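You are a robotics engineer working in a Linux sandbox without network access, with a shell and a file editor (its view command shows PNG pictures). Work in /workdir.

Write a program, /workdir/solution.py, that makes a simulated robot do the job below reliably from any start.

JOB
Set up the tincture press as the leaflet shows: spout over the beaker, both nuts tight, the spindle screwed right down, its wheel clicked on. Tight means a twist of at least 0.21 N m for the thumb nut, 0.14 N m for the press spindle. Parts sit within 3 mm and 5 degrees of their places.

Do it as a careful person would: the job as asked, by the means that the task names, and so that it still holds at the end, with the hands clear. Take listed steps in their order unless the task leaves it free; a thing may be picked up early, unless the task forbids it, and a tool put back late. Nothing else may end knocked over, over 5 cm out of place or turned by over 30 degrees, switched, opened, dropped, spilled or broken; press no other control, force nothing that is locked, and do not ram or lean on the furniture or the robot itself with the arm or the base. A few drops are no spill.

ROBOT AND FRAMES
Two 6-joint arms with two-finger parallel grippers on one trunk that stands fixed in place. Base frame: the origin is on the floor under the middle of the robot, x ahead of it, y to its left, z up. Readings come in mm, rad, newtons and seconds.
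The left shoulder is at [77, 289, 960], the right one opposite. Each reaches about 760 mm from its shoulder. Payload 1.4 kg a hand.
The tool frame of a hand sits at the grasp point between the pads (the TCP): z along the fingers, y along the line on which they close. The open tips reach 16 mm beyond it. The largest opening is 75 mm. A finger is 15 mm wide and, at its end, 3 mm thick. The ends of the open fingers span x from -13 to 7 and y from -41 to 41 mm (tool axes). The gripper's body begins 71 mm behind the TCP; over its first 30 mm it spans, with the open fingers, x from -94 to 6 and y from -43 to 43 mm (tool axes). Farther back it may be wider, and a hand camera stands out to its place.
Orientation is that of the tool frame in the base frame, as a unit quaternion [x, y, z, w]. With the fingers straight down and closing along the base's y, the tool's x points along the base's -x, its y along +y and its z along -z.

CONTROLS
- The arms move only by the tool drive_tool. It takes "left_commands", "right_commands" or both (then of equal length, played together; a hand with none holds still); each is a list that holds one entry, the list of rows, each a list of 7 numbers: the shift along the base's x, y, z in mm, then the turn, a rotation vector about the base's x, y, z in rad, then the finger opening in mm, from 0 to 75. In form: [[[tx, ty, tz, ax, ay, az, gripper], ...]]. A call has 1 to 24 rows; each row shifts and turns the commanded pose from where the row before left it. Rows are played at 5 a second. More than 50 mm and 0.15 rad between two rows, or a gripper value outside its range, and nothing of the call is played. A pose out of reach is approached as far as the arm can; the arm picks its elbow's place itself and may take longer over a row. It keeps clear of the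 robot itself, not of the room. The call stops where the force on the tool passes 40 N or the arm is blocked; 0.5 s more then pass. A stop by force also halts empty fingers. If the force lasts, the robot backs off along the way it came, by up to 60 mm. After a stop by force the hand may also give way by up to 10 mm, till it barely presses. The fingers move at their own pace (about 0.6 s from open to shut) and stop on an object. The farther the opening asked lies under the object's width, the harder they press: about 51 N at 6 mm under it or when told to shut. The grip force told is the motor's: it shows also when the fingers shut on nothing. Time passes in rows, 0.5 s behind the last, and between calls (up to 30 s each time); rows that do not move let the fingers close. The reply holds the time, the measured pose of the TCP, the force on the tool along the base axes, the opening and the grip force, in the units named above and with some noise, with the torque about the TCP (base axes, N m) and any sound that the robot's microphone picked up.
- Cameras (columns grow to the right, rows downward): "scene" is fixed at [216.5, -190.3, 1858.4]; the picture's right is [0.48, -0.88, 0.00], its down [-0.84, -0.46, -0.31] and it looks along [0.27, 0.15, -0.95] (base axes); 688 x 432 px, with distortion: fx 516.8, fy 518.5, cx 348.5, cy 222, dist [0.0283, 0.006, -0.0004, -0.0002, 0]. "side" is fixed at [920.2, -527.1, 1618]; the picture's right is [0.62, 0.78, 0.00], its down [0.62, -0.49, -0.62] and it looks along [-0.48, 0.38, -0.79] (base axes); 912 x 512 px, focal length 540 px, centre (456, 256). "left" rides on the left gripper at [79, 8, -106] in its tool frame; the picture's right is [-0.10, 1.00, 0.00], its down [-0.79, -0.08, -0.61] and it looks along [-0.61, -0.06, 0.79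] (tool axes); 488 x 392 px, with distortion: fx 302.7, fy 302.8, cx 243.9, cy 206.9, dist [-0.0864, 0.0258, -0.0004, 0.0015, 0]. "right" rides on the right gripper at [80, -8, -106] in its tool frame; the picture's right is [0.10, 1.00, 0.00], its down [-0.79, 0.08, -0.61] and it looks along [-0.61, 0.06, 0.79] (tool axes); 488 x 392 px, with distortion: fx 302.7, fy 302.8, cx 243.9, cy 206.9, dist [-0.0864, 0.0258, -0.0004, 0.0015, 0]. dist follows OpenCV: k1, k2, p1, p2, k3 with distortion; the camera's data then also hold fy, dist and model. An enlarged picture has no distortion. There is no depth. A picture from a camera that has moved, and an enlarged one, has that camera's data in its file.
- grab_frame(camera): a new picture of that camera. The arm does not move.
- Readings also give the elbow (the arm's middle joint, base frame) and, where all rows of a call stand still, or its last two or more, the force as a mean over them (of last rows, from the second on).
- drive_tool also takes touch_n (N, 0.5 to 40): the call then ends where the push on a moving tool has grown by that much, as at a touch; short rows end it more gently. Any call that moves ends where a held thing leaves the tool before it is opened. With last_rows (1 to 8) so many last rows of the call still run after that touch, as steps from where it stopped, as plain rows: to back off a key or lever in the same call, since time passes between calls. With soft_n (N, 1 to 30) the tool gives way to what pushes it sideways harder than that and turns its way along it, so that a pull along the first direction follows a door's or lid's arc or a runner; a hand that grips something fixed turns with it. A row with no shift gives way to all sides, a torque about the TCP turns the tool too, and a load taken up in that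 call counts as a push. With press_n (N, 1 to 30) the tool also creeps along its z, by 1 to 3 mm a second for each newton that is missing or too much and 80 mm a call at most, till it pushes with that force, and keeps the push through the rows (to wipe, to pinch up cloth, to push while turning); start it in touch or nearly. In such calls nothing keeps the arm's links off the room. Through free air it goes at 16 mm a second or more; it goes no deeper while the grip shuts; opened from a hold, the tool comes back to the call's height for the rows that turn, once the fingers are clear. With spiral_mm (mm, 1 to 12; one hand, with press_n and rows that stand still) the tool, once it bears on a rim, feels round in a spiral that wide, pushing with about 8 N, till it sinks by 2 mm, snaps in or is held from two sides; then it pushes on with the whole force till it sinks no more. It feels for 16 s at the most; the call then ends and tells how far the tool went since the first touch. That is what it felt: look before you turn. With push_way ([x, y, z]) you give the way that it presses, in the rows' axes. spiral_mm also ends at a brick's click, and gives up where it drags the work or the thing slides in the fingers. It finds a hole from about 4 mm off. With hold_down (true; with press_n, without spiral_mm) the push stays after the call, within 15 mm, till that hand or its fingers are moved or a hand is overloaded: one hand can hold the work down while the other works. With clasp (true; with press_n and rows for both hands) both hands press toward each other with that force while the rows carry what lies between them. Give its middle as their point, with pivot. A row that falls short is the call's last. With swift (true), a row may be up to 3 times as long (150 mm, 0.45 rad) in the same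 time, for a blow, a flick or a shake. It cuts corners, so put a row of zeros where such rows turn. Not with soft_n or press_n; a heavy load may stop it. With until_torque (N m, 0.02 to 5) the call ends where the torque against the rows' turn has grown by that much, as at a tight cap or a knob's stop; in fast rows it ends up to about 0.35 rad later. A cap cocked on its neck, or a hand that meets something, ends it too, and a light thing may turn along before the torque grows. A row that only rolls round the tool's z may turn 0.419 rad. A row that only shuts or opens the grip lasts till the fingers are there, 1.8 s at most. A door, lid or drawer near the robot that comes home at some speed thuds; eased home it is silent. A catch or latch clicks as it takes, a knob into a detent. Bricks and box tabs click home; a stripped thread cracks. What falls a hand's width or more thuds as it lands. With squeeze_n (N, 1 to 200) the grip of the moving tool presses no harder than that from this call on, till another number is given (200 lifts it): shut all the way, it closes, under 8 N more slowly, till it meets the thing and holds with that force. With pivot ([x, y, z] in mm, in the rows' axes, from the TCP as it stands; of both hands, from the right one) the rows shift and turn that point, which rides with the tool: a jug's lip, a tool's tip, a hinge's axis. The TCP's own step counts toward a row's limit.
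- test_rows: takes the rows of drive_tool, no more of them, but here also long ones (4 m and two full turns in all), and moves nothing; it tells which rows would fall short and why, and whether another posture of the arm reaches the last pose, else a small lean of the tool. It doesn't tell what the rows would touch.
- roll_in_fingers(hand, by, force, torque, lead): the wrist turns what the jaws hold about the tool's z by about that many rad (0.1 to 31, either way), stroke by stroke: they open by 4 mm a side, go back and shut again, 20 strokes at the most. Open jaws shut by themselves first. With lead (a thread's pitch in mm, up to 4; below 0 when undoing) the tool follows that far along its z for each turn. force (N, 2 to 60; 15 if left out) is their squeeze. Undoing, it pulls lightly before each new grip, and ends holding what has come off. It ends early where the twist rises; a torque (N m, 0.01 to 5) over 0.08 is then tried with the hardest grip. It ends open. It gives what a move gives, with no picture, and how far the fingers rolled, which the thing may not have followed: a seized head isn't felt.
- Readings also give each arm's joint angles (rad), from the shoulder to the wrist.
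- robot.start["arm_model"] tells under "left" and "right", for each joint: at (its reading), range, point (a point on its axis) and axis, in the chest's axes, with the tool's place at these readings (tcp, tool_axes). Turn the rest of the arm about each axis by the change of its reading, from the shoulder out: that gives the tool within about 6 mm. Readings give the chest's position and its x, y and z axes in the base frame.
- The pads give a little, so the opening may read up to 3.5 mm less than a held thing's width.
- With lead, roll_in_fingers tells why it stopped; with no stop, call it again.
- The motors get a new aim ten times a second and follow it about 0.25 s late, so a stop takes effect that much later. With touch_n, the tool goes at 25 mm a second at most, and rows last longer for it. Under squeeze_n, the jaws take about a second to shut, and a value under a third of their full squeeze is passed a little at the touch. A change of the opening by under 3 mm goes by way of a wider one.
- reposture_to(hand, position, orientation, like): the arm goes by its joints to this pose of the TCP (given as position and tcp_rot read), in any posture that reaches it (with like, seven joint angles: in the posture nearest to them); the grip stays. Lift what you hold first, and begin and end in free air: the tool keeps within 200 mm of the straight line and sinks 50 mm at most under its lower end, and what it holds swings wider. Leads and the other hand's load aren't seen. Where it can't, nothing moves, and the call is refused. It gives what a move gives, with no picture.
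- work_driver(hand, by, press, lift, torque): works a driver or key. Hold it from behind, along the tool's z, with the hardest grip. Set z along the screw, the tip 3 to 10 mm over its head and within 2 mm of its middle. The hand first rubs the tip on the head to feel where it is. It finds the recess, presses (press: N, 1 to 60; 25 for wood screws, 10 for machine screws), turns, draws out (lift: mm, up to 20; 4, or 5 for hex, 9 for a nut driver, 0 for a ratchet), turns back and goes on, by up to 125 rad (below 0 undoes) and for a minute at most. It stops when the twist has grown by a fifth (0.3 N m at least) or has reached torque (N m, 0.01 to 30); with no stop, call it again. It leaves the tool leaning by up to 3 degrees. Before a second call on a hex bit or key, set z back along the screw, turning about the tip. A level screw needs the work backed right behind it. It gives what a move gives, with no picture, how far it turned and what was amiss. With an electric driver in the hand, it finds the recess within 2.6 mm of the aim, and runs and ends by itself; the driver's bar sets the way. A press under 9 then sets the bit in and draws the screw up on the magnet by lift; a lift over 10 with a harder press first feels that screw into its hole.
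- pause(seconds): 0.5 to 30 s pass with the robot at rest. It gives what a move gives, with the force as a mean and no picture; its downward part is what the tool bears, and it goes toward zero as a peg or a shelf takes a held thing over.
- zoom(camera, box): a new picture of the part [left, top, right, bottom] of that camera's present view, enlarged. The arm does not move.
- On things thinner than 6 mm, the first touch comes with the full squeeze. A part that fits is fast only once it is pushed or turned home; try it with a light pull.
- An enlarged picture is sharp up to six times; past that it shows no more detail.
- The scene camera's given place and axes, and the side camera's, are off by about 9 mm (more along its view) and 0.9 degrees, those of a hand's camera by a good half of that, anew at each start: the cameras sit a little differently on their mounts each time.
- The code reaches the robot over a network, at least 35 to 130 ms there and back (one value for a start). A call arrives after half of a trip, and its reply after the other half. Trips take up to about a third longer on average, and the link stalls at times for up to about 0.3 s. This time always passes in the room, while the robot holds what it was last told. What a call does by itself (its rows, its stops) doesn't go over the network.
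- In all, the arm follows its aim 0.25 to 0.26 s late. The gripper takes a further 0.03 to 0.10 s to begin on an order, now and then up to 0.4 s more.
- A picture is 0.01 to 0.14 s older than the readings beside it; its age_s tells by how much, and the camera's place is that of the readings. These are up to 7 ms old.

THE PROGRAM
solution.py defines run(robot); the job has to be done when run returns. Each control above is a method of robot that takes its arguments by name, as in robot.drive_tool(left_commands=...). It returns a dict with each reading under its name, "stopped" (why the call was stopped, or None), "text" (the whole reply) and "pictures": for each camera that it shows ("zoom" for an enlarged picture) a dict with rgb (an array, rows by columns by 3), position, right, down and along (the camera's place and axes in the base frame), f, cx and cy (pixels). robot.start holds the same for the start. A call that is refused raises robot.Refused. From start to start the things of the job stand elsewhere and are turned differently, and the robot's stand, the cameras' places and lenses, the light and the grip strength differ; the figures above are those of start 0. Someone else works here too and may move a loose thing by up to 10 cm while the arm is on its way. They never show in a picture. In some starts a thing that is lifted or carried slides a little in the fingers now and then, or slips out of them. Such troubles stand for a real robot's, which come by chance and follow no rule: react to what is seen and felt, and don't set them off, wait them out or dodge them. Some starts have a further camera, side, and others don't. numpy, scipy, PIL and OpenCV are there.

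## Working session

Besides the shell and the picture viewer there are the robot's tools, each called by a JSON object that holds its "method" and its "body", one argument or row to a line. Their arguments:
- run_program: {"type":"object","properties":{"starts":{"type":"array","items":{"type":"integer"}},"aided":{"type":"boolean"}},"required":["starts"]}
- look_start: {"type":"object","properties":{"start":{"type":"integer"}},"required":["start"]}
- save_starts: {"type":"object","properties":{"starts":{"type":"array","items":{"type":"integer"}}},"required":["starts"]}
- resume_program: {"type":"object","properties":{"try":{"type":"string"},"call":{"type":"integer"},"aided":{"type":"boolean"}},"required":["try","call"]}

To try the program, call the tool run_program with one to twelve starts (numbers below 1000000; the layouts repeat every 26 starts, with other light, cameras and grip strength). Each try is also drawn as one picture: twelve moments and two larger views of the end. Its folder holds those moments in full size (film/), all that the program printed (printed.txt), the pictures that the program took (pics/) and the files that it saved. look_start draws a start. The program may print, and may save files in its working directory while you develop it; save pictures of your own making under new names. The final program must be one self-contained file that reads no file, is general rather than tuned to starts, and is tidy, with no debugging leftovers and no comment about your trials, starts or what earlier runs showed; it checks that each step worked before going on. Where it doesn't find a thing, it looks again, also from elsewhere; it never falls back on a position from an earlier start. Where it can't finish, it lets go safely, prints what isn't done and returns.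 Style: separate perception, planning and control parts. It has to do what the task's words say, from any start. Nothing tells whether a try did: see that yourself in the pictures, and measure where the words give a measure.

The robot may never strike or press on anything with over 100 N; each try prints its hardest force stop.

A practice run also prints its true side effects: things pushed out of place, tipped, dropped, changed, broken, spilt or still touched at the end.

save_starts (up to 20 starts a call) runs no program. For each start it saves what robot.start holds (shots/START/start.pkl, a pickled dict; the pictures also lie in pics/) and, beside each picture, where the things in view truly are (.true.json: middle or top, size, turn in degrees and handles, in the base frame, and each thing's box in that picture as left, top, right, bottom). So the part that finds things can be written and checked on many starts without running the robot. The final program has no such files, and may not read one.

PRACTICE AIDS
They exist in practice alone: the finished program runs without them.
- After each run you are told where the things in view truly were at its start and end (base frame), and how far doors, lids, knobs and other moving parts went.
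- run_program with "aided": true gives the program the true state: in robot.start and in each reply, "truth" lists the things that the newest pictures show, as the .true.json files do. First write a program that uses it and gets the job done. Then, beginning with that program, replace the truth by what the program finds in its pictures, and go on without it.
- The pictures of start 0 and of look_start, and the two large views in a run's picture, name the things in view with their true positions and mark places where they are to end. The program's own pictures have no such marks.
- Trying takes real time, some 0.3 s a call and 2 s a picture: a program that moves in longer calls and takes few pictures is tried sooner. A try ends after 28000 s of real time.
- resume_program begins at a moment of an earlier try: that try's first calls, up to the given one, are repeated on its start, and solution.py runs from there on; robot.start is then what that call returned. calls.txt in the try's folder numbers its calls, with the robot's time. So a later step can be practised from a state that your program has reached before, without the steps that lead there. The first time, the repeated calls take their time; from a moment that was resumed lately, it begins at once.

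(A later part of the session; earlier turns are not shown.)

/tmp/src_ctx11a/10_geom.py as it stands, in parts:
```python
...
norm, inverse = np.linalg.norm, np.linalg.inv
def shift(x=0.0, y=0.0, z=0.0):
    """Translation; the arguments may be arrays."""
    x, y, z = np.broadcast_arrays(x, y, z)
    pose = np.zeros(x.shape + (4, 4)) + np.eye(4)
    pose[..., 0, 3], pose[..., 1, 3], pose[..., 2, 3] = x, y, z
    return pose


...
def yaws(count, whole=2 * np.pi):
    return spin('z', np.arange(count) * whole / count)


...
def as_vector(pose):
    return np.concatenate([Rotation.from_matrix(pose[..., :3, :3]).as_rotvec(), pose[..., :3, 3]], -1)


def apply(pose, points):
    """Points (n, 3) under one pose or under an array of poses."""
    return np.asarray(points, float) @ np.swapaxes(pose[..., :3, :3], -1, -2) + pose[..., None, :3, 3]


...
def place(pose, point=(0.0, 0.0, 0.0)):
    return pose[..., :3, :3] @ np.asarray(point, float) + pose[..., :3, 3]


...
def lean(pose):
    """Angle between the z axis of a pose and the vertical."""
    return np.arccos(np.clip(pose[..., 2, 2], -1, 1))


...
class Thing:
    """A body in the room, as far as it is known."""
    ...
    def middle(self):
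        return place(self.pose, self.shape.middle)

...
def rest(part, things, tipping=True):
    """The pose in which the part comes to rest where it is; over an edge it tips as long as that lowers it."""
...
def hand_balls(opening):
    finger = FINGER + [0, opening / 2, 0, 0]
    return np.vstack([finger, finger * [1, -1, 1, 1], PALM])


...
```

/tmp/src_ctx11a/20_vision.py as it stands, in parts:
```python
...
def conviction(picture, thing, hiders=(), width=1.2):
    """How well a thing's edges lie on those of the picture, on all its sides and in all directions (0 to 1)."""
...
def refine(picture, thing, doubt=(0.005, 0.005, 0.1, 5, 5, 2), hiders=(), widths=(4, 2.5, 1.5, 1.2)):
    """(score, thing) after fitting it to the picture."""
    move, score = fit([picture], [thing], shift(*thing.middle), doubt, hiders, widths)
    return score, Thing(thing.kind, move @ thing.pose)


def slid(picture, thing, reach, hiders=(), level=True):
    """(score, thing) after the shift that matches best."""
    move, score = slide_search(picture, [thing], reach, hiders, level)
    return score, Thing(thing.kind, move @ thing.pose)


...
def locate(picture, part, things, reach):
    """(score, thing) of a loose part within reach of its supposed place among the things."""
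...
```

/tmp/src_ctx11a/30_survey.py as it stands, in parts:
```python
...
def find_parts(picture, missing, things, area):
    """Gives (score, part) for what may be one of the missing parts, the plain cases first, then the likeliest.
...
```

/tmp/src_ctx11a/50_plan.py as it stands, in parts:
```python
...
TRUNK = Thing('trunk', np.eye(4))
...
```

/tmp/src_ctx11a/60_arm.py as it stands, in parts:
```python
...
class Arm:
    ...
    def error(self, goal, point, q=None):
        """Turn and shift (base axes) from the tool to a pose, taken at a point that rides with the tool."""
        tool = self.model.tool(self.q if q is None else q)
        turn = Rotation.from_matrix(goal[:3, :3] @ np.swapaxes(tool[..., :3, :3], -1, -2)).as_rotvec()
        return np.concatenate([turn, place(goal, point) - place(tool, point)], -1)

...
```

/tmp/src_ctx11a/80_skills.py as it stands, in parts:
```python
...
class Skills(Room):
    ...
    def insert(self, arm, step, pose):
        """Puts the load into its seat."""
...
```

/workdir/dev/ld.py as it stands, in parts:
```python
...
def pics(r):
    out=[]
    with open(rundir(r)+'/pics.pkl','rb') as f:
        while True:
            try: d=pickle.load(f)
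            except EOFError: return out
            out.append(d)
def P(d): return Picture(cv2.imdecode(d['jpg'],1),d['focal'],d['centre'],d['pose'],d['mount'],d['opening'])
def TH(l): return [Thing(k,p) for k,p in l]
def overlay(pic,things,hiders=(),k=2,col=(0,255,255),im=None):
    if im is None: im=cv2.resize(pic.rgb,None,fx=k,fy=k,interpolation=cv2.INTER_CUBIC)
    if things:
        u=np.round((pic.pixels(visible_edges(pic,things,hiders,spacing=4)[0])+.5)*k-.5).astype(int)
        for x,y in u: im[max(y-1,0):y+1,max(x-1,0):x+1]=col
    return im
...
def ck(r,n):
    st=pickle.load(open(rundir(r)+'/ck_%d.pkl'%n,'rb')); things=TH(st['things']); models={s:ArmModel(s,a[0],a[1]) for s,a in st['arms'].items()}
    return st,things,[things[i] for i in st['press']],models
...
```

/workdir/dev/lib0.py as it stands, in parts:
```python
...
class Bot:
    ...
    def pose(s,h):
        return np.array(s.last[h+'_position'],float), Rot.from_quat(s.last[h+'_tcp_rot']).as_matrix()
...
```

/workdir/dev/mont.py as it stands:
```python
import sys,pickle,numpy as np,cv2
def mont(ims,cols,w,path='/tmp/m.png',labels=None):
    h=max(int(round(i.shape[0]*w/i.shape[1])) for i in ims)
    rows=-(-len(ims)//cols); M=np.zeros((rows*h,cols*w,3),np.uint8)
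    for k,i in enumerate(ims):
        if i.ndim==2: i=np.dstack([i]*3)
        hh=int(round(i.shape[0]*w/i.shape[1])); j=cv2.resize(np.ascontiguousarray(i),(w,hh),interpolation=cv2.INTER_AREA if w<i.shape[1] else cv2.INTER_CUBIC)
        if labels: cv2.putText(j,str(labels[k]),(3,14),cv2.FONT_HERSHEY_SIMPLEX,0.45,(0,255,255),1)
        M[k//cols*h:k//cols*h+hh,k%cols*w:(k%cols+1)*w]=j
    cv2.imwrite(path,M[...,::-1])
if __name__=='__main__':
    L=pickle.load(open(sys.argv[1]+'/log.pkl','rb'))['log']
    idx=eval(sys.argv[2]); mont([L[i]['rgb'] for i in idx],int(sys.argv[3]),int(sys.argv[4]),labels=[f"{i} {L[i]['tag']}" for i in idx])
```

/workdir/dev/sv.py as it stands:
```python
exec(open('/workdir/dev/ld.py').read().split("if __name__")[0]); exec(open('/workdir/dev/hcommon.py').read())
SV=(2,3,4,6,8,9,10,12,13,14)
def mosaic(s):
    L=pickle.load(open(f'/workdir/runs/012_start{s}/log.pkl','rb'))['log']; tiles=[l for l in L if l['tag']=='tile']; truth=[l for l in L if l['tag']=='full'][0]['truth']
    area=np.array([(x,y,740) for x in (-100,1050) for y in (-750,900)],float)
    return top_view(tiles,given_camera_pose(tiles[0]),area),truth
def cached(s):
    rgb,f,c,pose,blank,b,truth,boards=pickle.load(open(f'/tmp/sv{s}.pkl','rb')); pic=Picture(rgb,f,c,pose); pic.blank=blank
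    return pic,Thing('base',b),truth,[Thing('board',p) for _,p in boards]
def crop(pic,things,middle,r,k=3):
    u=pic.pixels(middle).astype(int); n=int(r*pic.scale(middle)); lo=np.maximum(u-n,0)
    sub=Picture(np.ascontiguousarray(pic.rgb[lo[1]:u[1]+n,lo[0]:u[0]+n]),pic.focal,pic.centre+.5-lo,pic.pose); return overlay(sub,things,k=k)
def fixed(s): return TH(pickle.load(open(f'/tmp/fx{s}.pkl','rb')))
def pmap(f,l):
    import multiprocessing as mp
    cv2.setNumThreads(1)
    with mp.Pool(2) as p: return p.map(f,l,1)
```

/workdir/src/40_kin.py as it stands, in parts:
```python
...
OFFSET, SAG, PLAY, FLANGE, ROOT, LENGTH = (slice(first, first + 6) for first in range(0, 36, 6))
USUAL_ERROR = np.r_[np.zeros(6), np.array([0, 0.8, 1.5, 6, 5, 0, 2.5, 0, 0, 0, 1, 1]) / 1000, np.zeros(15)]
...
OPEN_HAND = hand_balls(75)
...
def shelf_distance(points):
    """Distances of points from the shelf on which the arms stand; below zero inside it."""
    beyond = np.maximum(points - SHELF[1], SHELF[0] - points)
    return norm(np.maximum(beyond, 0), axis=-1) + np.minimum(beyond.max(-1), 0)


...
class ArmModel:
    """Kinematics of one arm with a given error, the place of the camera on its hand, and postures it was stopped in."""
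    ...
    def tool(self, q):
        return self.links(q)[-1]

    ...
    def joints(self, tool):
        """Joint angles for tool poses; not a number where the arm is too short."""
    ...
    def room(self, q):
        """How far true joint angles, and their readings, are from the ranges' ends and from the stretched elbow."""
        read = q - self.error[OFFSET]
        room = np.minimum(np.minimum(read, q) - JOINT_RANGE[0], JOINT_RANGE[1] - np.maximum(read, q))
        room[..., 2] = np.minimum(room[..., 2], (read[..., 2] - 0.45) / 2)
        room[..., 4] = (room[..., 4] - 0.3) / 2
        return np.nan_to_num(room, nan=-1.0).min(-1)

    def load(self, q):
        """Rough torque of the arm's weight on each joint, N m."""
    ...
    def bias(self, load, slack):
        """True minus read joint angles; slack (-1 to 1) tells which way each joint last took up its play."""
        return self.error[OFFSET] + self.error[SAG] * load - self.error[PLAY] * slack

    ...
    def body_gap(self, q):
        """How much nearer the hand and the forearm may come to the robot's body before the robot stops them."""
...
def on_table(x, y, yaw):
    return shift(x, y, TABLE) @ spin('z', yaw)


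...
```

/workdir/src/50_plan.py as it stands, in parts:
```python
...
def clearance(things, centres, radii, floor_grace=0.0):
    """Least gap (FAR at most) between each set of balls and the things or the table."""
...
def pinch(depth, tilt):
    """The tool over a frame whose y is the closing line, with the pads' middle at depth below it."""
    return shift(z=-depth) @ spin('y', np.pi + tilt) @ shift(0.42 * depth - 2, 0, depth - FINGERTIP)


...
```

```bash
cd /workdir; export OMP_NUM_THREADS=1; cat > /tmp/nf.py <<'E'
import sys,re; sys.path.insert(0,'/workdir/dev')
from ld import *
st,things,press,models=ck('034_start18',331)
m=models['left']
print(m.error[OFFSET]*1e3, m.error[ROOT])
obs=[t for t in things if t.kind!='pouch']
sh=shift(-13,3)
for t in obs: t.pose=sh@t.pose
for mod,name in ((ArmModel('left',USUAL_ERROR,m.mount),'usual'),(m,'cal')):
  print(name)
  part=Thing('pouch',shift(182,339,740))
  for top in (44,30,22):
    for tilt in (18,24,29,34,40,45,50,55):
        tools=part.pose@yaws(48)@shift(z=top)@pinch(7,np.radians(tilt)); best=None
        for k,T in enumerate(tools):
            if T[0,0]>-0.3: continue
            back=-T[:3,2]; back=back*45/max(back[2],.6)
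            q=mod.joints(np.array([shift(*back*s)@T for s in (0,.25,.55,1)]))
            if not mod.room(q).min()>0.05: continue
            hb=hand_balls(65); c=apply(mod.tool(q),hb[:,:3])
            g1=clearance(obs,c,hb[:,3],4).min(); g2=clearance([TRUNK],c,hb[:,3],99).min(); b=20+4*mod.body_gap(q).min()
            r=apply(mod.tool(q-mod.bias(mod.load(q),0)),OPEN_HAND[:,:3]); sg=(shelf_distance(r)-OPEN_HAND[:,3]).min()
            e=(min(g1,g2,b),k*7.5,g1,g2,b,sg)
            if best is None or e>best: best=e
        print(top,tilt,'none' if best is None else 'az %.0f things %.1f trunk %.1f body %.1f readshelf %.1f'%best[1:])
E
python3 /tmp/nf.py
```

```text
[ 23.99   3.91 -10.19 -67.06  17.32 -20.19] [ 0.   -0.    0.   -4.67  0.58  1.29]
usual
44 18 az 0 things 33.7 trunk 15.1 body 20.7 readshelf 16.1
44 24 az 0 things 27.9 trunk 15.7 body 42.7 readshelf 16.3
44 29 az 0 things 20.0 trunk 15.9 body 42.6 readshelf 16.2
44 34 az 0 things 12.2 trunk 15.9 body 41.3 readshelf 15.9
44 40 az 345 things 4.1 trunk 9.0 body 8.3 readshelf 7.7
44 45 az 345 things -0.7 trunk 9.1 body 8.3 readshelf 7.7
44 50 az 22 things -0.2 trunk 6.5 body -4.8 readshelf 4.4
44 55 az 345 things -10.5 trunk 9.2 body 6.6 readshelf 7.3
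30 18 az 0 things 19.7 trunk 19.4 body 31.3 readshelf 20.3
30 24 az 8 things 14.5 trunk 17.0 body 46.5 readshelf 16.9
30 29 az 338 things 14.3 trunk 10.1 body 14.2 readshelf 8.8
30 34 az 338 things 9.3 trunk 11.7 body 19.7 readshelf 10.1
30 40 az 338 things 1.9 trunk 13.6 body 26.6 readshelf 11.9
30 45 az 22 things -3.4 trunk 15.3 body 31.7 readshelf 13.3
30 50 az 30 things -10.6 trunk 13.0 body 20.7 readshelf 10.4
30 55 az 22 things -11.1 trunk 17.6 body 39.9 readshelf 15.4
22 18 az 352 things 11.7 trunk 17.3 body 42.4 readshelf 17.5
22 24 az 338 things 11.7 trunk 10.4 body 18.7 readshelf 9.3
22 29 az 338 things 9.9 trunk 13.2 body 27.9 readshelf 11.9
22 34 az 338 things 6.6 trunk 15.5 body 35.7 readshelf 13.9
22 40 az 22 things -3.6 trunk 18.1 body 45.1 readshelf 16.2
22 45 az 30 things -9.9 trunk 16.1 body 34.6 readshelf 13.6
22 50 az 22 things -10.6 trunk 22.2 body 59.2 readshelf 20.0
22 55 az 322 things -19.1 trunk 16.1 body 33.7 readshelf 13.0
cal
44 18 az 0 things 33.7 trunk 15.1 body -46.3 readshelf -6.0
44 24 az 0 things 27.9 trunk 15.7 body -41.6 readshelf -4.9
44 29 az 0 things 20.0 trunk 15.9 body -43.4 readshelf -5.3
44 34 az 0 things 12.2 trunk 15.9 body -42.8 readshelf -5.1
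44 40 az 0 things 3.3 trunk 15.8 body -42.8 readshelf -5.1
44 45 az 0 things -2.2 trunk 15.4 body -43.0 readshelf -5.2
44 50 az 0 things -5.5 trunk 15.0 body -36.5 readshelf -3.5
44 55 az 330 things -14.3 trunk 4.1 body -78.0 readshelf -13.9
30 18 az 0 things 19.7 trunk 19.4 body -31.0 readshelf -2.2
30 24 az 0 things 14.2 trunk 21.3 body -26.0 readshelf -0.9
30 29 az 0 things 6.8 trunk 22.6 body -22.1 readshelf 0.1
30 34 az 0 things 0.4 trunk 23.8 body -19.4 readshelf 0.8
30 40 az 0 things -2.7 trunk 24.8 body -12.9 readshelf 2.3
30 45 az 0 things -10.2 trunk 25.3 body -11.3 readshelf 2.8
30 50 az 0 things -14.2 trunk 25.6 body -10.6 readshelf 2.9
30 55 az 338 things -14.3 trunk 17.6 body -34.7 readshelf -3.2
22 18 az 0 things 11.7 trunk 20.2 body -23.7 readshelf -0.3
22 24 az 0 things 6.6 trunk 23.8 body -15.8 readshelf 1.7
22 29 az 0 things 0.2 trunk 26.0 body -5.1 readshelf 4.3
22 34 az 0 things -3.0 trunk 28.2 body -0.1 readshelf 5.6
22 40 az 8 things -10.1 trunk 26.3 body -8.5 readshelf 3.5
22 45 az 8 things -11.0 trunk 27.6 body -5.2 readshelf 4.3
22 50 az 8 things -11.8 trunk 28.8 body 2.0 readshelf 6.1
22 55 az 345 things -19.1 trunk 26.8 body 0.3 readshelf 5.5
```

```bash
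cd /workdir; export OMP_NUM_THREADS=1; sed -n '10,17p;48,57p;298,306p' runs/034_start18/log.txt | cut -c1-200; python3 - <<'E'
import json
for c in ('scene','side'):
    try:
        d=json.load(open(f'/workdir/runs/036_start18/pics/000_{c}.true.json'))
        print([(t['name'],t.get('middle'),t.get('tilt')) for t in d['things'] if 'nut' in t['name']])
    except Exception as e: print(e)
E
ls runs/036_start18/pics
```

```text
[21 t12 r245] found spindle 0.58 [ 491.3 -253.8  781.5] 0.78 True
[21 t12 r245] found pan 0.53 [343.3 457.  758.3] 0.93 True
[21 t12 r245] found bar 0.52 [ 436.4 -221.3  759.1] 0.79 True
[21 t12 r320] found wheel 0.43 [ 262.3 -324.6  760.3] 0.96 True
[21 t12 r320] found nut 0.30 [ 197.4 -224.9  752.4] 33.55 True
[21 t12 r320] found nut 0.27 [ 192.7 -225.4  748.1] 0.26 True
[21 t12 r320] found ram 0.27 [225.6 452.9 764.9] 0.39 True
[21 t12 r320] found ram 0.25 [239.1 443.6 764.4] 112.56 True
[78 t146 r530] check wheel 0.42 [ 0.  -0.1  0. ]
[78 t146 r531] check press 0.69 [ 0.   0.1 -0.   0.1  0.  -0.2] #15
[78 t146 r538] found ram 0.62 [242.2 450.2 764.8] 0.27 True
[78 t146 r556] found nut 0.30 [ 199.8 -227.   753.6] 24.21 True
[81 t186 r590] closer 0.30 [ 195.6 -226.1  748.3] 0.45  #16
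[81 t186 r590] missing ['pouch'] #17
[89 t197 r614] camera side [ 12.2  -3.4  18.3   6.8   4.7 -14.8]
[89 t197 r617] found pouch 0.62 [194.9 335.9 762.1] 0.04 True
[89 t197 r618] missing [] #18
[89 t197 r618] CHECKPOINT surveyed 89 cpu 193
[360 t695 r1649] check ram 0.72 [-1.8 -2.1 -0.2]
[360 t695 r1650] check press 0.66 [ 0.2 -0.3 -0.1 -0.1  0.2 -0.1] #94
[360 t695 r1682] missing ['pouch', 'nut'] #95
[366 t695 r1727] found pouch 0.59 [194.9 335.8 762.2] 0.04 True
[366 t695 r1737] found nut 0.24 [ 197.5 -227.2  748. ] 0.56 True
[367 t744 r1753] reset aim True [ 0.5 -0.2  0.2  0.4 -0.4  0.1]
[370 t753 r1769] closer 0.35 [ 197.4 -226.4  751.8] 35.27  #96
[370 t753 r1769] missing [] #97
[370 t753 r1770] CHECKPOINT setback 370 cpu 448
[Errno 2] No such file or directory: '/workdir/runs/036_start18/pics/000_scene.true.json'
[Errno 2] No such file or directory: '/workdir/runs/036_start18/pics/000_side.true.json'
000_left.json
000_left.png
000_right.json
000_right.png
000_scene.json
000_scene.png
000_side.json
000_side.png
```

```bash
cd /workdir; export OMP_NUM_THREADS=1; python3 - <<'E'
import sys; sys.path.insert(0,'/workdir/dev')
from ld import *
L=pics('034_start18')
ims=[]
for i in (16,96):
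    ims+= [overlay(P(L[i]),[],[]),overlay(P(L[i]),TH(L[i]['things']),TH(L[i]['hiders']))]
    print(P(L[i]).eye)
mont(ims,2,600,labels=['16','16','96','96'])
E
cat src/30_survey.py
```

```text
[ 184.84 -219.45 1091.11]
[ 217.71 -260.67 1099.28]
# ======================================================================================
# Perception: finding things in a view of the whole table
# ======================================================================================

TOP_VIEW_SCALE = 1.4


def top_view(tiles, pose, area):
    """Joins enlarged pictures of a camera at pose into one that looks straight down on the points of area."""
    down = shift(*place(pose)) @ spin('z', -np.pi / 2) @ spin('x', np.pi)
    focal = TOP_VIEW_SCALE * (place(pose)[2] - TABLE)
    pixels = Picture(np.zeros((1, 1, 3)), focal, (0.5, 0.5), down).pixels(area)
    centre, size = -pixels.min(0), tuple(int(v) // 2 * 2 for v in np.ptp(pixels, axis=0))
    total, weight = np.zeros((*size[::-1], 3), np.float32), np.zeros(size[::-1], np.float32)
    for tile in tiles:
        lens = np.array([[tile['f'], 0, tile['cx'] - 0.5], [0, tile['f'], tile['cy'] - 0.5], [0, 0, 1]])
        warp = np.array([[focal, 0, centre[0]], [0, focal, centre[1]], [0, 0, 1]]) @ (inverse(down) @ pose)[:3, :3]
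        warp = warp @ inverse(lens)
        rows, columns = (np.minimum(np.arange(n), np.arange(n)[::-1]).clip(0, 20) for n in tile['rgb'].shape[:2])
        share = cv2.warpPerspective(np.outer(rows, columns).astype(np.float32), warp, size) + 1e-5
        total += share[..., None] * cv2.warpPerspective(tile['rgb'], warp, size, flags=cv2.INTER_CUBIC,
                                                        borderMode=cv2.BORDER_REPLICATE)
        weight += share
    picture = Picture((total / weight[..., None]).astype(np.uint8), focal, centre + 0.5, down)
    picture.blank = cv2.dilate((weight < 0.5).astype(np.uint8), np.ones((7, 7))) > 0
    return picture


def grid(frame, low, high, step):
    """Points on the table, about step apart, that fill a rectangle given in a frame."""
    x, y = (np.linspace(a, b, 2 * int(np.ceil((b - a) / step)) + 1)[1::2] for a, b in zip(low, high))
    return apply(frame, [(a, b, 0) for a in x for b in y])


def candidates(picture, kind, turns, spots, reach, count):
    """The best matches, at different places, of a thing in any of the turns within reach of any of the spots."""
    found = [slid(picture.halved, Thing(kind, shift(*spot) @ turn), reach) for spot in spots for turn in turns]
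    best = []
    for _, thing in best_first(found):
        if len(best) < count and all(norm(thing.middle - other.middle) > 15 for other in best):
            best.append(thing)
    return best


def best_match(picture, kind, turns, spots, reach, tilt=0.005):
    """(score, thing) of the one large thing of a kind."""
    return best_of(refine(picture, thing, (tilt, tilt, 0.1, 8, 8, 8), widths=(8, 6, 4, 2.5, 1.5, 1.2))
                   for thing in candidates(picture, kind, turns, spots, reach, 4))


def find_base(picture):
    """The base, and the motion of the camera under which it stands level on the table."""
    score, base = best_match(picture, 'base', yaws(60), grid(shift(z=TABLE), (100, -550), (750, 550), 130), 65, 0.015)
    if score < 0.45:
        raise Setback('the base is not in sight')
    move = turned_about(picture.eye, np.cross(base.pose[:3, 2], UP))
    move = shift(z=TABLE - place(move @ base.pose)[2]) @ move
    return Thing('base', on_table(*place(move @ base.pose)[:2], heading(base.pose))), move


FIXTURES = [[('ring', 75, -95)], [('block', 65, 110), ('pin', -85, 110), ('pin', -30, 110)]]
BOARD_DISTANCE = 630.0


def find_boards(picture, base):
    """The two boards, which lie side by side with the base between them, and what is fixed on them."""
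    score, first = best_match(picture, 'board', yaws(90, np.pi), grid(shift(z=TABLE), (50, -650), (700, 750), 350), 175)
    beyond = first.pose @ shift(np.sign(place(inverse(first.pose) @ base.pose)[0]) * BOARD_DISTANCE)
    turns = spin('z', heading(first.pose) + np.radians(np.arange(-16, 17, 2)))
    other_score, second = best_match(picture, 'board', turns, [place(beyond)], 90)
    if score < 0.45 or other_score < 0.25:
        raise Setback('the boards are not in sight')
    poses = [on_table(*board.middle[:2], heading(board.pose)) for board in (first, second)]
    poses = [pose @ spin('z', np.pi * (pose[:3, 1] @ place(base.pose) < 0)) for pose in poses]
    choices = [[Thing(kind, pose @ shift(x, y, 8)) for pose, group in zip(order, FIXTURES) for kind, x, y in group]
               for order in (poses, poses[::-1])]
    fixtures = max(choices, key=lambda things: sum(refine(picture, thing, widths=(2, 1.5))[0] for thing in things))
    return [Thing('board', pose) for pose in poses] + fixtures


def workplace(things):
    """A frame on the table in the middle between the boards; its y points away from the robot."""
    a, b = (thing.pose for thing in things if thing.kind == 'board')
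    along = (place(a) - place(b)) * np.sign((place(a) - place(b)) @ a[:3, 0])
    return on_table(*(place(a) + place(b))[:2] / 2, np.arctan2(along[1], along[0]))


def find_leaflet(picture, frame):
    turns = spin('z', heading(frame) + np.radians(np.arange(-21, 22, 3)))
    return best_match(picture, 'leaflet', turns, grid(frame, (-180, 200), (180, 480), 40), 20)


def without(picture, things):
    """The picture with the edges of known things, and all of the leaflet's sheet, left blank."""
    blank = picture.blank.astype(np.uint8)
    for x, y in np.round(picture.pixels(visible_edges(picture, things, spacing=2.0)[0])).astype(int):
        cv2.circle(blank, (int(x), int(y)), 3, 1, -1)
    copy = Picture(picture.rgb, picture.focal, picture.centre + 0.5, picture.pose)
    copy.blank = blank > 0
    for thing in things:
        if thing.kind == 'leaflet':
            copy.blank_out(apply(thing.pose, thing.shape.skin))
    return copy


def colour(picture, thing):
    """Tint, blueness and brightness (as logarithms) within a thing's outline, glare left out; or None."""
    corners = cv2.convexHull(picture.pixels(apply(thing.pose, thing.shape.skin)).astype(np.float32))[:, 0]
    where = corners.mean(0) + np.linspace(0.1, 0.9, 24)[:, None, None] * (corners - corners.mean(0))
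    x, y = np.round(where[picture.shows(where)]).astype(int).T
    pixels = picture.rgb[y, x][~picture.blank[y, x]]
    red, green, blue = np.log(pixels[pixels[:, 1] < 240] + 12.0).T
    if len(green) <= max(12, len(pixels) / 2):
        return None
    return np.median([red + blue / 2 - 1.5 * green, blue - (red + green) / 2, green], axis=1)


# Each part's colour as it differs from that of the boards, and how far it varies.
COLOURS = {'beaker': ((0.03, 0.2, -0.35), (0.04, 0.12, 0.3)), 'strainer': ((0.04, 0.24, -0.85), (0.04, 0.08, 0.35)),
           'pan': ((0.03, 0.29, -0.06), (0.04, 0.1, 0.3)), 'basket': ((0.06, 0.04, -1.0), (0.07, 0.14, 0.63)),
           'pouch': ((-0.09, -0.02, 0.19), (0.04, 0.14, 0.2)), 'ram': ((0.04, -0.35, -0.29), (0.04, 0.09, 0.2)),
           'sleeve': ((0.13, 0.05, -1.65), (0.07, 0.13, 0.3)), 'bar': ((-0.31, 0.17, -0.89), (0.1, 0.08, 0.28)),
           'nut': ((-0.2, -0.85, -0.37), (0.11, 0.22, 0.38)), 'spindle': ((0.05, 0.19, -0.25), (0.04, 0.09, 0.25)),
           'wheel': ((0.96, -0.4, -1.18), (0.22, 0.15, 0.33))}
SURE, LIKELY, DOUBTFUL = 0.5, 0.38, 0.22


def likeness(picture, part, things):
    """What a part's colour adds to the score of its edges."""
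    boards = [colour(picture, thing) for thing in things if thing.kind == 'board']
    seen, boards = colour(picture, part), [board for board in boards if board is not None]
    if seen is None or not boards:
        return -0.05
    usual, scatter = COLOURS[part.kind]
    return -np.clip(0.07 * (norm((seen - np.mean(boards, 0) - usual) / scatter) - 2.2), 0, 0.45)


def part_candidates(picture, bare, kind, angle, things, area):
    """(score, thing) for the likeliest places in an area of a part that rests at a lean; bare lacks known edges."""
    round_in_plan = SHAPES[kind].symmetric and abs(np.sin(angle)) < 0.1
    turns = (SHAPES[kind].looks[::2] if round_in_plan else yaws(48, np.pi) if kind == 'bar'
             else yaws(8 if kind == 'pan' else 24))
    turns = shift(z=4) @ resting_poses(kind, angle, turns)
    step = 80 if round_in_plan else 170
    spots = grid(*area, step)
    spots = spots[picture.shows(picture.pixels(spots), -step * picture.scale(spots.mean(0)) / 2)]
    reach = min(step, *np.subtract(area[2], area[1])) / 2 + 3
    rough = [(conviction(bare.halved, thing, width=2) + likeness(picture, thing, things), thing)
             for thing in candidates(bare, kind, turns, spots, reach, 40)
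             if not any(overlap(thing, other) for other in things)]
    found = [locate(picture, thing, things, 4)[1] for score, thing in best_first(rough)[:5] if score > 0.1]
    return [(conviction(bare, thing, neighbours(thing, things)) + likeness(picture, thing, things), thing)
            for thing in found]


def overlap(a, b):
    """Whether two things as found would fill the same room."""
    if 'board' in (a.kind, b.kind) or norm(a.middle - b.middle) > a.shape.radius + b.shape.radius:
        return False
    hulls = [cv2.convexHull(apply(thing.pose, thing.shape.skin)[:, :2].astype(np.float32)) for thing in (a, b)]
    if 'base' in (a.kind, b.kind) or 'leaflet' in (a.kind, b.kind):
        part, large = (a, b) if a.shape.radius < b.shape.radius else (b, a)
        return np.median(large.shape.distance(apply(inverse(large.pose) @ part.pose, part.shape.skin))) < 0
    return cv2.intersectConvexConvex(*hulls)[0] > 0.3 * min(cv2.contourArea(hull) for hull in hulls)


def find_parts(picture, missing, things, area):
    """Gives (score, part) for what may be one of the missing parts, the plain cases first, then the likeliest.

    The known things, and with them what the function missing tells, may change from one part to the next.
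    """
    for plain, least in ((True, SURE), (False, DOUBTFUL)):
        bare, rivals = without(picture, things), []
        for kind in dict.fromkeys(missing()):
            for angle in np.radians(RESTS[kind][:1] if plain else RESTS[kind]):
                rivals += [(score - np.interp(lean(part.pose), (0.5, 0.7, 2.0, 3.0), (0, 0.03, 0.03, 0.15)), part)
                           for score, part in part_candidates(picture, bare, kind, angle, things, area)]
        D.rivals = rivals #DBG
        for score, part in best_first(rivals):
            if score > least and part.kind in missing() and not any(overlap(part, other) for other in things):
                yield score, part


def refind(picture, group, reach, turn):
    """The level motion, up to reach mm and about turn rad, that a rigid group of things has made, and its score."""
    middle = group[0].middle
    guesses = []
    for angle in np.arange(-turn, turn + 0.01, 0.1):
        move = turned_about(middle, angle * UP)
        slide, score = slide_search(picture.halved, moved(group, move), reach)
        guesses.append((score, slide @ move))
    move = best_of(guesses)[1]
    more, score = fit([picture], moved(group, move), shift(*place(move, middle)), (0.001, 0.001, 0.1, 8, 8, 0.5),
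                      widths=(8, 6, 4, 2.5, 1.5, 1.2))
    return more @ move, score


def align_camera(picture, things):
    """The motion of a picture's camera under which it sees the known things where they are."""
    move = slide_search(picture.halved, things, 35)[0]
    more = fit([picture], moved(things, move), picture.pose, [0.015] * 3 + [9] * 3, widths=(10, 8, 6, 4, 2.5, 1.5))[0]
    return inverse(more @ move)
```

View /tmp/m.png

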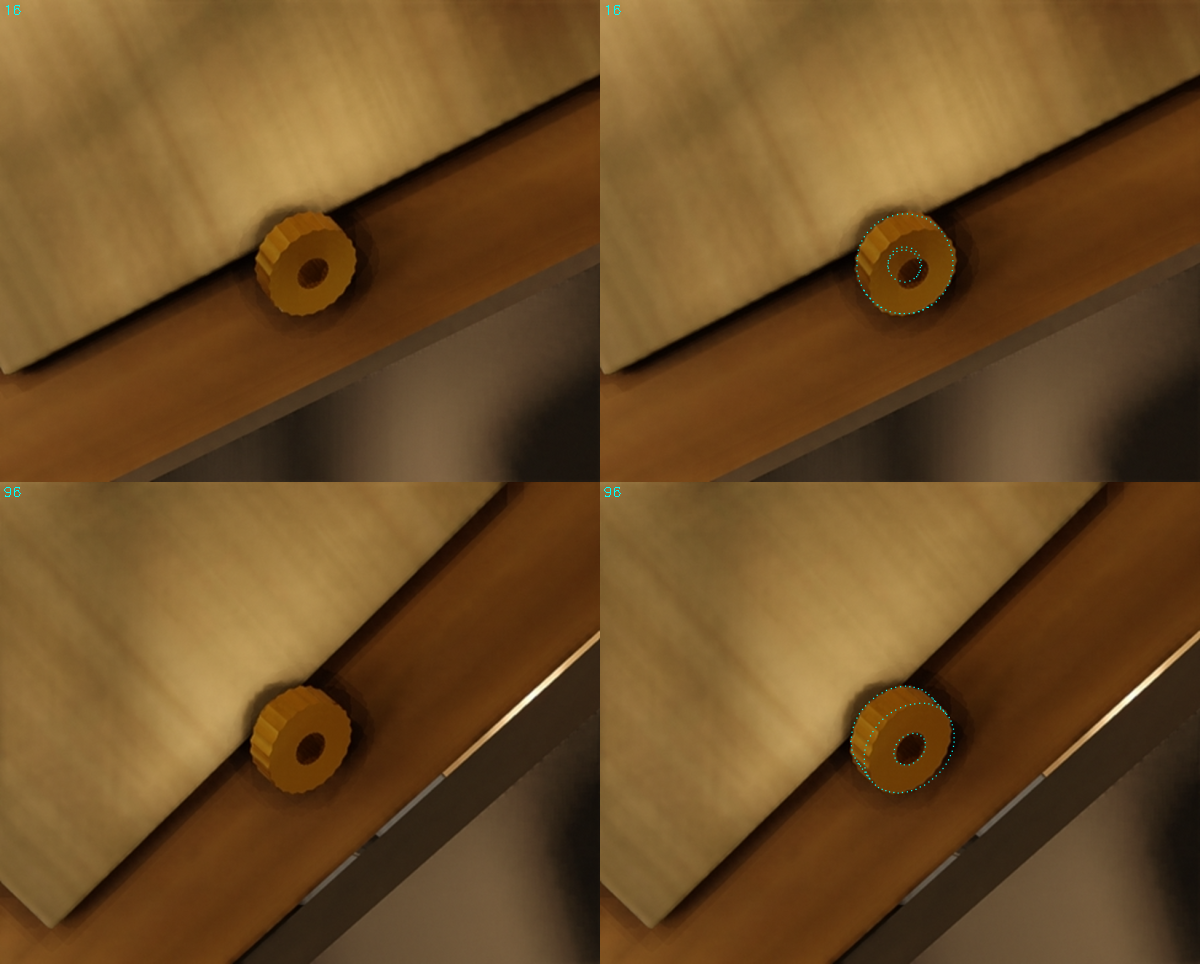

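```bash
cd /workdir; export OMP_NUM_THREADS=1; sed -n 296,351p src/10_geom.py; cat > /tmp/ng.py <<'E'
import sys,re; sys.path.insert(0,'/workdir/dev')
from ld import *
st,things,press,models=ck('034_start18',89)
L=pics('034_start18')
things=[t for t in things if not(t.kind=='nut' and t.middle[1]<-200)]
for i in (16,96):
    pic=P(L[i]); part=Thing('nut',shift(196,-226,740))
    part=slid(pic,part,10)[1]
    board=[t for t in things if t.kind=='board'][0]
    print('in board',place(inverse(board.pose)@part.pose))
    for x, y in ((0, 0), (5, 0), (-5, 0), (0, 5), (0, -5), (9, 0), (-9, 0), (0, 9), (0, -9)):
        pose = rest(Thing(part.kind, shift(x, y) @ part.pose), things)
        thing = slid(pic, Thing(part.kind, pose), 12, [])[1]
        score, thing = refine(pic, thing, (.04, .04, 0.1, 4, 4, 2), [], (6, 4, 2.5, 1.5, 1.2))
        unrest = norm(as_vector(inverse(thing.pose) @ rest(thing, things)) / [0.3, 0.3, 99, 99, 99, 8])
        print(x,y,'lean %.0f'%np.degrees(lean(pose)),pose[:3,2],'-> %.2f'%score,'conv %.2f'%conviction(pic,thing),'lean %.0f'%np.degrees(lean(thing.pose)),thing.pose[:3,2],thing.middle,'unrest %.1f'%unrest)
    s,t=locate(pic,part,things,24); print('locate',s,np.degrees(lean(t.pose)))
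    for s,t in find_parts(pic,lambda:['nut'],things,(on_table(199.8,-227,0),(-25,-25),(25,25))): print('fp %.2f'%s,t.middle,np.degrees(lean(t.pose)))
E
python3 /tmp/ng.py
```

```text
         'wheel': (0, 38.5, 90, 180)}


REVERSIBLE = 'basket', 'pouch', 'sleeve'


def levelled(part):
    """The part's pose, tipped about its middle into the nearest of its rests."""
    tip = min((np.radians(RESTS[part.kind]) - lean(part.pose)), key=abs)
    axis = np.cross(UP, part.pose[:3, 2]) + 1e-12
    pose = turned_about(part.middle, tip * axis / norm(axis)) @ part.pose
    if part.shape.symmetric and abs(pose[2, 2]) < 0.9:
        pose = pose @ spin('z', np.arctan2(-pose[2, 1], -pose[2, 0]))
    return pose


def upright(part):
    return lean(part.pose) < 0.6


def reversed_part(part):
    """The part turned end for end."""
    return Thing(part.kind, part.pose @ shift(z=part.shape.height) @ spin('y', np.pi))


def resting_poses(kind, angle, turns):
    """Poses, one for each turn about the vertical, of a part that leans by angle on the plane z = 0."""
    poses = turns @ spin('y', angle) @ shift(*-SHAPES[kind].middle)
    return shift(z=-apply(poses[0], SHAPES[kind].skin)[:, 2].min()) @ poses


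def ground(points, things):
    """Height of the table, a board or the base's plate under each point."""
    height = np.full(points.shape[:-1], TABLE)
    for thing in things:
        if thing.kind in ('board', 'base'):
            corner = thing.shape.boxes[0, 1]
            inside = (corner[:2] - abs(apply(inverse(thing.pose), points)[..., :2])).min(-1)
            height = np.maximum(height, TABLE + corner[2] * np.clip(inside / 2 + 0.5, 0, 1))
    return height


def rest(part, things, tipping=True):
    """The pose in which the part comes to rest where it is; over an edge it tips as long as that lowers it."""
    pose = levelled(part)
    points = apply(pose, part.shape.skin) - part.middle
    if not tipping:
        return shift(z=ground(part.middle[None], things)[0] - part.middle[2] - points[:, 2].min()) @ pose
    points = points[points[:, 2] < points[:, 2].min() + 20]
    ways, tips = np.arange(24) * np.pi / 12, np.radians(np.arange(0, 36, 2))
    turns = spin('z', ways)[:, None] @ spin('y', tips) @ spin('z', -ways)[:, None]
    tipped = apply(turns, points) + part.middle
    rises = (ground(tipped, things) - tipped[..., 2]).max(-1)
    falling = np.cumprod(rises < np.minimum.accumulate(rises, 1) + 0.6, 1) > 0
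    best = np.unravel_index(np.where(falling, rises + 2 * tips, np.inf).argmin(), rises.shape)
    return shift(*part.middle + rises[best] * UP) @ turns[best] @ shift(*-part.middle) @ pose
in board [ -23.4  -172.07    0.  ]
0 0 lean 6 [-0.1   0.    0.99] -> 0.34 conv 0.31 lean 6 [-0.1  -0.    0.99] [ 196.38 -226.25  749.47] unrest 0.0
5 0 lean 32 [-0.53  0.    0.85] -> 0.44 conv 0.37 lean 33 [-0.54 -0.03  0.84] [ 196.41 -226.82  751.82] unrest 1.6
-5 0 lean 0 [0. 0. 1.] -> 0.35 conv 0.31 lean 0 [ 0.   -0.01  1.  ] [ 195.62 -226.16  748.35] unrest 0.4
0 5 lean 6 [-0.1   0.    0.99] -> 0.34 conv 0.31 lean 6 [-0.1  -0.    0.99] [ 196.38 -226.29  749.47] unrest 0.0
0 -5 lean 6 [-0.1   0.    0.99] -> 0.34 conv 0.31 lean 6 [-0.1  -0.    0.99] [ 196.37 -226.26  749.47] unrest 0.0
9 0 lean 32 [-0.53  0.    0.85] -> 0.36 conv 0.24 lean 32 [-0.53 -0.03  0.85] [ 197.92 -226.1   754.58] unrest 2.0
-9 0 lean 0 [0. 0. 1.] -> 0.35 conv 0.31 lean 0 [ 0.   -0.01  1.  ] [ 195.62 -226.1   748.35] unrest 0.4
0 9 lean 6 [-0.1   0.    0.99] -> 0.34 conv 0.31 lean 6 [-0.1  -0.    0.99] [ 196.38 -226.28  749.47] unrest 0.0
0 -9 lean 6 [-0.1   0.    0.99] -> 0.34 conv 0.31 lean 6 [-0.1  -0.    0.99] [ 196.37 -226.25  749.47] unrest 0.0
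locate 0.4025420631108265 32.86699371727638
fp 0.34 [ 198.09 -225.54  754.37] 53.274995119595786
fp 0.30 [ 195.61 -226.09  748.35] 0.4531476801499912
fp 0.30 [ 196.37 -226.25  749.47] 5.813517045396747
in board [ -23.69 -171.14    0.  ]
0 0 lean 6 [-0.1   0.    0.99] -> 0.35 conv 0.29 lean 5 [-0.08 -0.01  1.  ] [ 196.64 -226.36  749.78] unrest 0.1
5 0 lean 34 [-0.56  0.    0.83] -> 0.45 conv 0.40 lean 35 [-0.58 -0.03  0.82] [ 197.41 -226.36  751.78] unrest 2.1
-5 0 lean 0 [0. 0. 1.] -> 0.42 conv 0.29 lean 1 [ 0.01 -0.01  1.  ] [ 195.93 -226.4   748.29] unrest 0.4
0 5 lean 6 [-0.1   0.    0.99] -> 0.34 conv 0.29 lean 5 [-0.08 -0.01  1.  ] [ 196.64 -226.36  749.78] unrest 0.1
0 -5 lean 6 [-0.1   0.    0.99] -> 0.33 conv 0.28 lean 5 [-0.08 -0.01  1.  ] [ 196.7  -226.31  749.71] unrest 0.1
9 0 lean 24 [-0.41  0.    0.91] -> 0.36 conv 0.28 lean 22 [-0.38 -0.02  0.93] [ 200.01 -226.56  755.56] unrest 0.8
-9 0 lean 0 [0. 0. 1.] -> 0.42 conv 0.29 lean 1 [ 0.01 -0.01  1.  ] [ 195.93 -226.41  748.3 ] unrest 0.4
0 9 lean 6 [-0.1   0.    0.99] -> 0.35 conv 0.29 lean 5 [-0.08 -0.01  1.  ] [ 196.62 -226.38  749.77] unrest 0.1
0 -9 lean 6 [-0.1   0.    0.99] -> 0.35 conv 0.29 lean 5 [-0.08 -0.01  1.  ] [ 196.63 -226.36  749.77] unrest 0.1
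locate 0.4070223504967135 35.263096552252975
fp 0.35 [ 197.41 -226.36  751.78] 35.26204359226422
fp 0.28 [ 195.93 -226.41  748.29] 0.7496240504779951
```

```bash
cd /workdir; export OMP_NUM_THREADS=1; python3 dev/lint.py; cat dev/dry.py | head -50; (timeout 500 python3 dev/dry.py "[0,1,2,3,4,5,6,7]" > /tmp/d1.txt 2>&1 & timeout 500 python3 dev/dry.py "[8,9,10,11,12,13,14,15]" > /tmp/d2.txt 2>&1; wait); cut -c1-260 /tmp/d1.txt /tmp/d2.txt | tail -40
```

```text
unused MM
exec(open('/workdir/dev/sv.py').read())
def layout(s):
    T=layout_truth(s) if s!=10 else layout_truth(s)+[dict(name='basket parts board',centre=[0,0,0],yaw=0,tilt=0)]; th=from_truth(T); tl=[t for t in T if KIND.get(t['name'])]
    parts=[x for x in th if x.kind in RESTS]
    if s==10: th=[x for x in th if x.kind!='board']; tl=[t for t in tl if KIND[t['name']]!='board']; th+=fixed(10); tl+=[dict(tilt=0)]*len(fixed(10))
    for x,t in zip(th,tl):
        if x.kind=='leaflet': x.pose=x.pose@spin('z',np.pi*(x.pose[:3,1]@place(x.pose)<0))
        if x.kind=='board': x.pose=x.pose@spin('z',np.pi*(x.pose[:3,1]@place(x.pose)<0))
    for x,t in zip(th,tl):
        if x.kind in RESTS and t['tilt']>60: x.pose=shift(*t['centre'][:2],t['foot_top_z'][0])@resting_poses(x.kind,np.pi/2,spin('z',np.radians([LY])))[0]; x.pose=rest(x,[y for y in th if y.kind=='board'],False)
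        elif x.kind in RESTS and t['tilt']>3: x.pose=rest(x,[y for y in th if y.kind=='board'])
    return th,parts
LY=40
def one(s):
    t0=time.time(); th,parts=layout(s); base=[x for x in th if x.kind=='base'][0]; txt=f'{s}: n={len(parts)} '
    models={k:ArmModel(k,USUAL_ERROR) for k in ('left','right')}
    obst=lambda *o:[x for x in th if x not in o]+[TRUNK]
    def put(part,way): part.pose=way.end; part.pose=rest(part,th)
    txt+='awk %.1f '%awkwardness(models,base.pose)
    for _ in range(3):
      if awkwardness(models,base.pose)>1.0:
        pull=plan_pull(models,base,obst(),parts,[])
        if not pull: txt+='NOPULL '; break
        txt+='pull %s %s tilt%d blk %s '%(pull.side,pull.way[:2].round(),np.degrees(np.pi-lean(pull.tool)),[b.kind for b in pull.blockers])
        for b in pull.blockers:
            fin=cheapest_first((g.cost+tilt_cost(g.tools[0]),k,g) for k in models for g in grips(b.kind))
            ghosts=lambda spots:np.min([norm(np.maximum(abs(apply(inverse(p),spots)[:,:2])-[88,69],0),axis=1) for p in pull.poses],0)>b.shape.spread+45
            way=plan_regrasp(models,b,fin,obst(b),ghosts)
            if way: put(b,way)
            else: txt+='NOCLEAR '
        base.pose=pull.poses[8]; txt+='-> %.1f (%ds) '%(awkwardness(models,base.pose),time.time()-t0)
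    for st in STEPS:
        c=[p for p in parts if p.kind==st.kind]
        if not c: txt+='|?'+st.kind; th.append(Thing(st.kind,base.pose@st.seat)); continue
        part=c[0]; parts.remove(part); seat=base.pose@st.seat; txt+='|'+st.kind[:4]
        for _ in range(5):
            fin=finishing_grips(models,st,seat,obst(part))
            if not fin: txt+=' NOFIN'; break
            if not upright(part):
                way=plan_righting(models,part,obst(part)); txt+=' right'
                if not way: txt+=' NONE'; break
                txt+='%d'%np.degrees(lean(way.end)); put(part,way); continue
            d=cheapest_pick(models,part,fin,obst(part))
            if d:
                txt+=' %s%d c%d'%(d[1][0],np.degrees(np.arctan2(-d[2].grip.tools[0,0,2],-d[2].grip.tools[0,2,2])).round(),d[0])
                if st.torque: txt+=' s%d'%np.degrees(put_at(models[d[1]],st,seat,d[2].grip.tools[0],d[2].grip.width,obst(part))[2])
                break
            way=plan_regrasp(models,part,fin,obst(part)); txt+=' re'
            if not way: txt+=' NONE'; pickle.dump(([(x.kind,x.pose) for x in obst(part)],part.kind,part.pose,seat,STEPS.index(st)),open(f'/tmp/none{s}{part.kind}.pkl','wb')); break
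            put(part,way)
                             ~~~~^^^^^^^^^^^^^^^^^^^^^^^^^^^^^^^^^^^^^^^^^^^^^^^^^^^^^^^^^
  File "<string>", line 17, in pmap
    return self._map_async(func, iterable, mapstar, chunksize).get()
           ~~~~~~~~~~~~~~~~~~~~~~~~~~~~~~~~~~~~~~~~~~~~~~~~~~~~~~~^^
    raise self._value
ValueError: matmul: Input operand 1 does not have enough dimensions (has 0, gufunc core with signature (n?,k),(k,m?)->(n?,m?) requires 1)
10: n=13 awk 0.0 |beak l12 c2|stra l0 c7|pan l0 c6|bask l0 c2|pouc l0 c4|ram l0 c4|slee re l0 c5|slee re l-15 c5|bar l-30 c10|nut l0 c9 s180|nut right10 l-15 c11 s180|spin re l0 c7 s180|whee l-30 c6 19s
12: n=13 awk 0.9 |beak l24 c4|stra l0 c6|pan l0 c17|bask l0 c2|pouc l0 c4|ram l0 c4|slee l-30 c5|slee r-30 c5|bar re l-15 c7|nut re l-15 c14 s127|nut r-30 c17 s97|spin re l-15 c9 s157|whee r-30 c7 15s
15: n=13 awk 3.1 NOPULL |beak l-15 c3|stra l-30 c8|pan l0 c6|bask l-15 c3|pouc l12 c5|ram l0 c5|slee r-30 c5|slee r-30 c5|bar re l12 c7|nut l-30 c15 s127|nut r0 c9 s180|spin r-30 c10 s149|whee r-15 c5 31s
multiprocessing.pool.RemoteTraceback: 
"""
Traceback (most recent call last):
  File "/workdir/dev/dry.py", line 43, in one
    d=cheapest_pick(models,part,fin,obst(part))
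  File "<string>", line 1497, in cheapest_pick
  File "<string>", line 1403, in best_pick
  File "<string>", line 1389, in shelf_costs
ValueError: matmul: Input operand 1 does not have enough dimensions (has 0, gufunc core with signature (n?,k),(k,m?)->(n?,m?) requires 1)
"""

The above exception was the direct cause of the following exception:

Traceback (most recent call last):
  File "/workdir/dev/dry.py", line 53, in <module>
    if __name__=='__main__': pmap(one,range(16) if len(sys.argv)<2 else eval(sys.argv[1]))
                             ~~~~^^^^^^^^^^^^^^^^^^^^^^^^^^^^^^^^^^^^^^^^^^^^^^^^^^^^^^^^^
  File "<string>", line 17, in pmap
ValueError: matmul: Input operand 1 does not have enough dimensions (has 0, gufunc core with signature (n?,k),(k,m?)->(n?,m?) requires 1)
```

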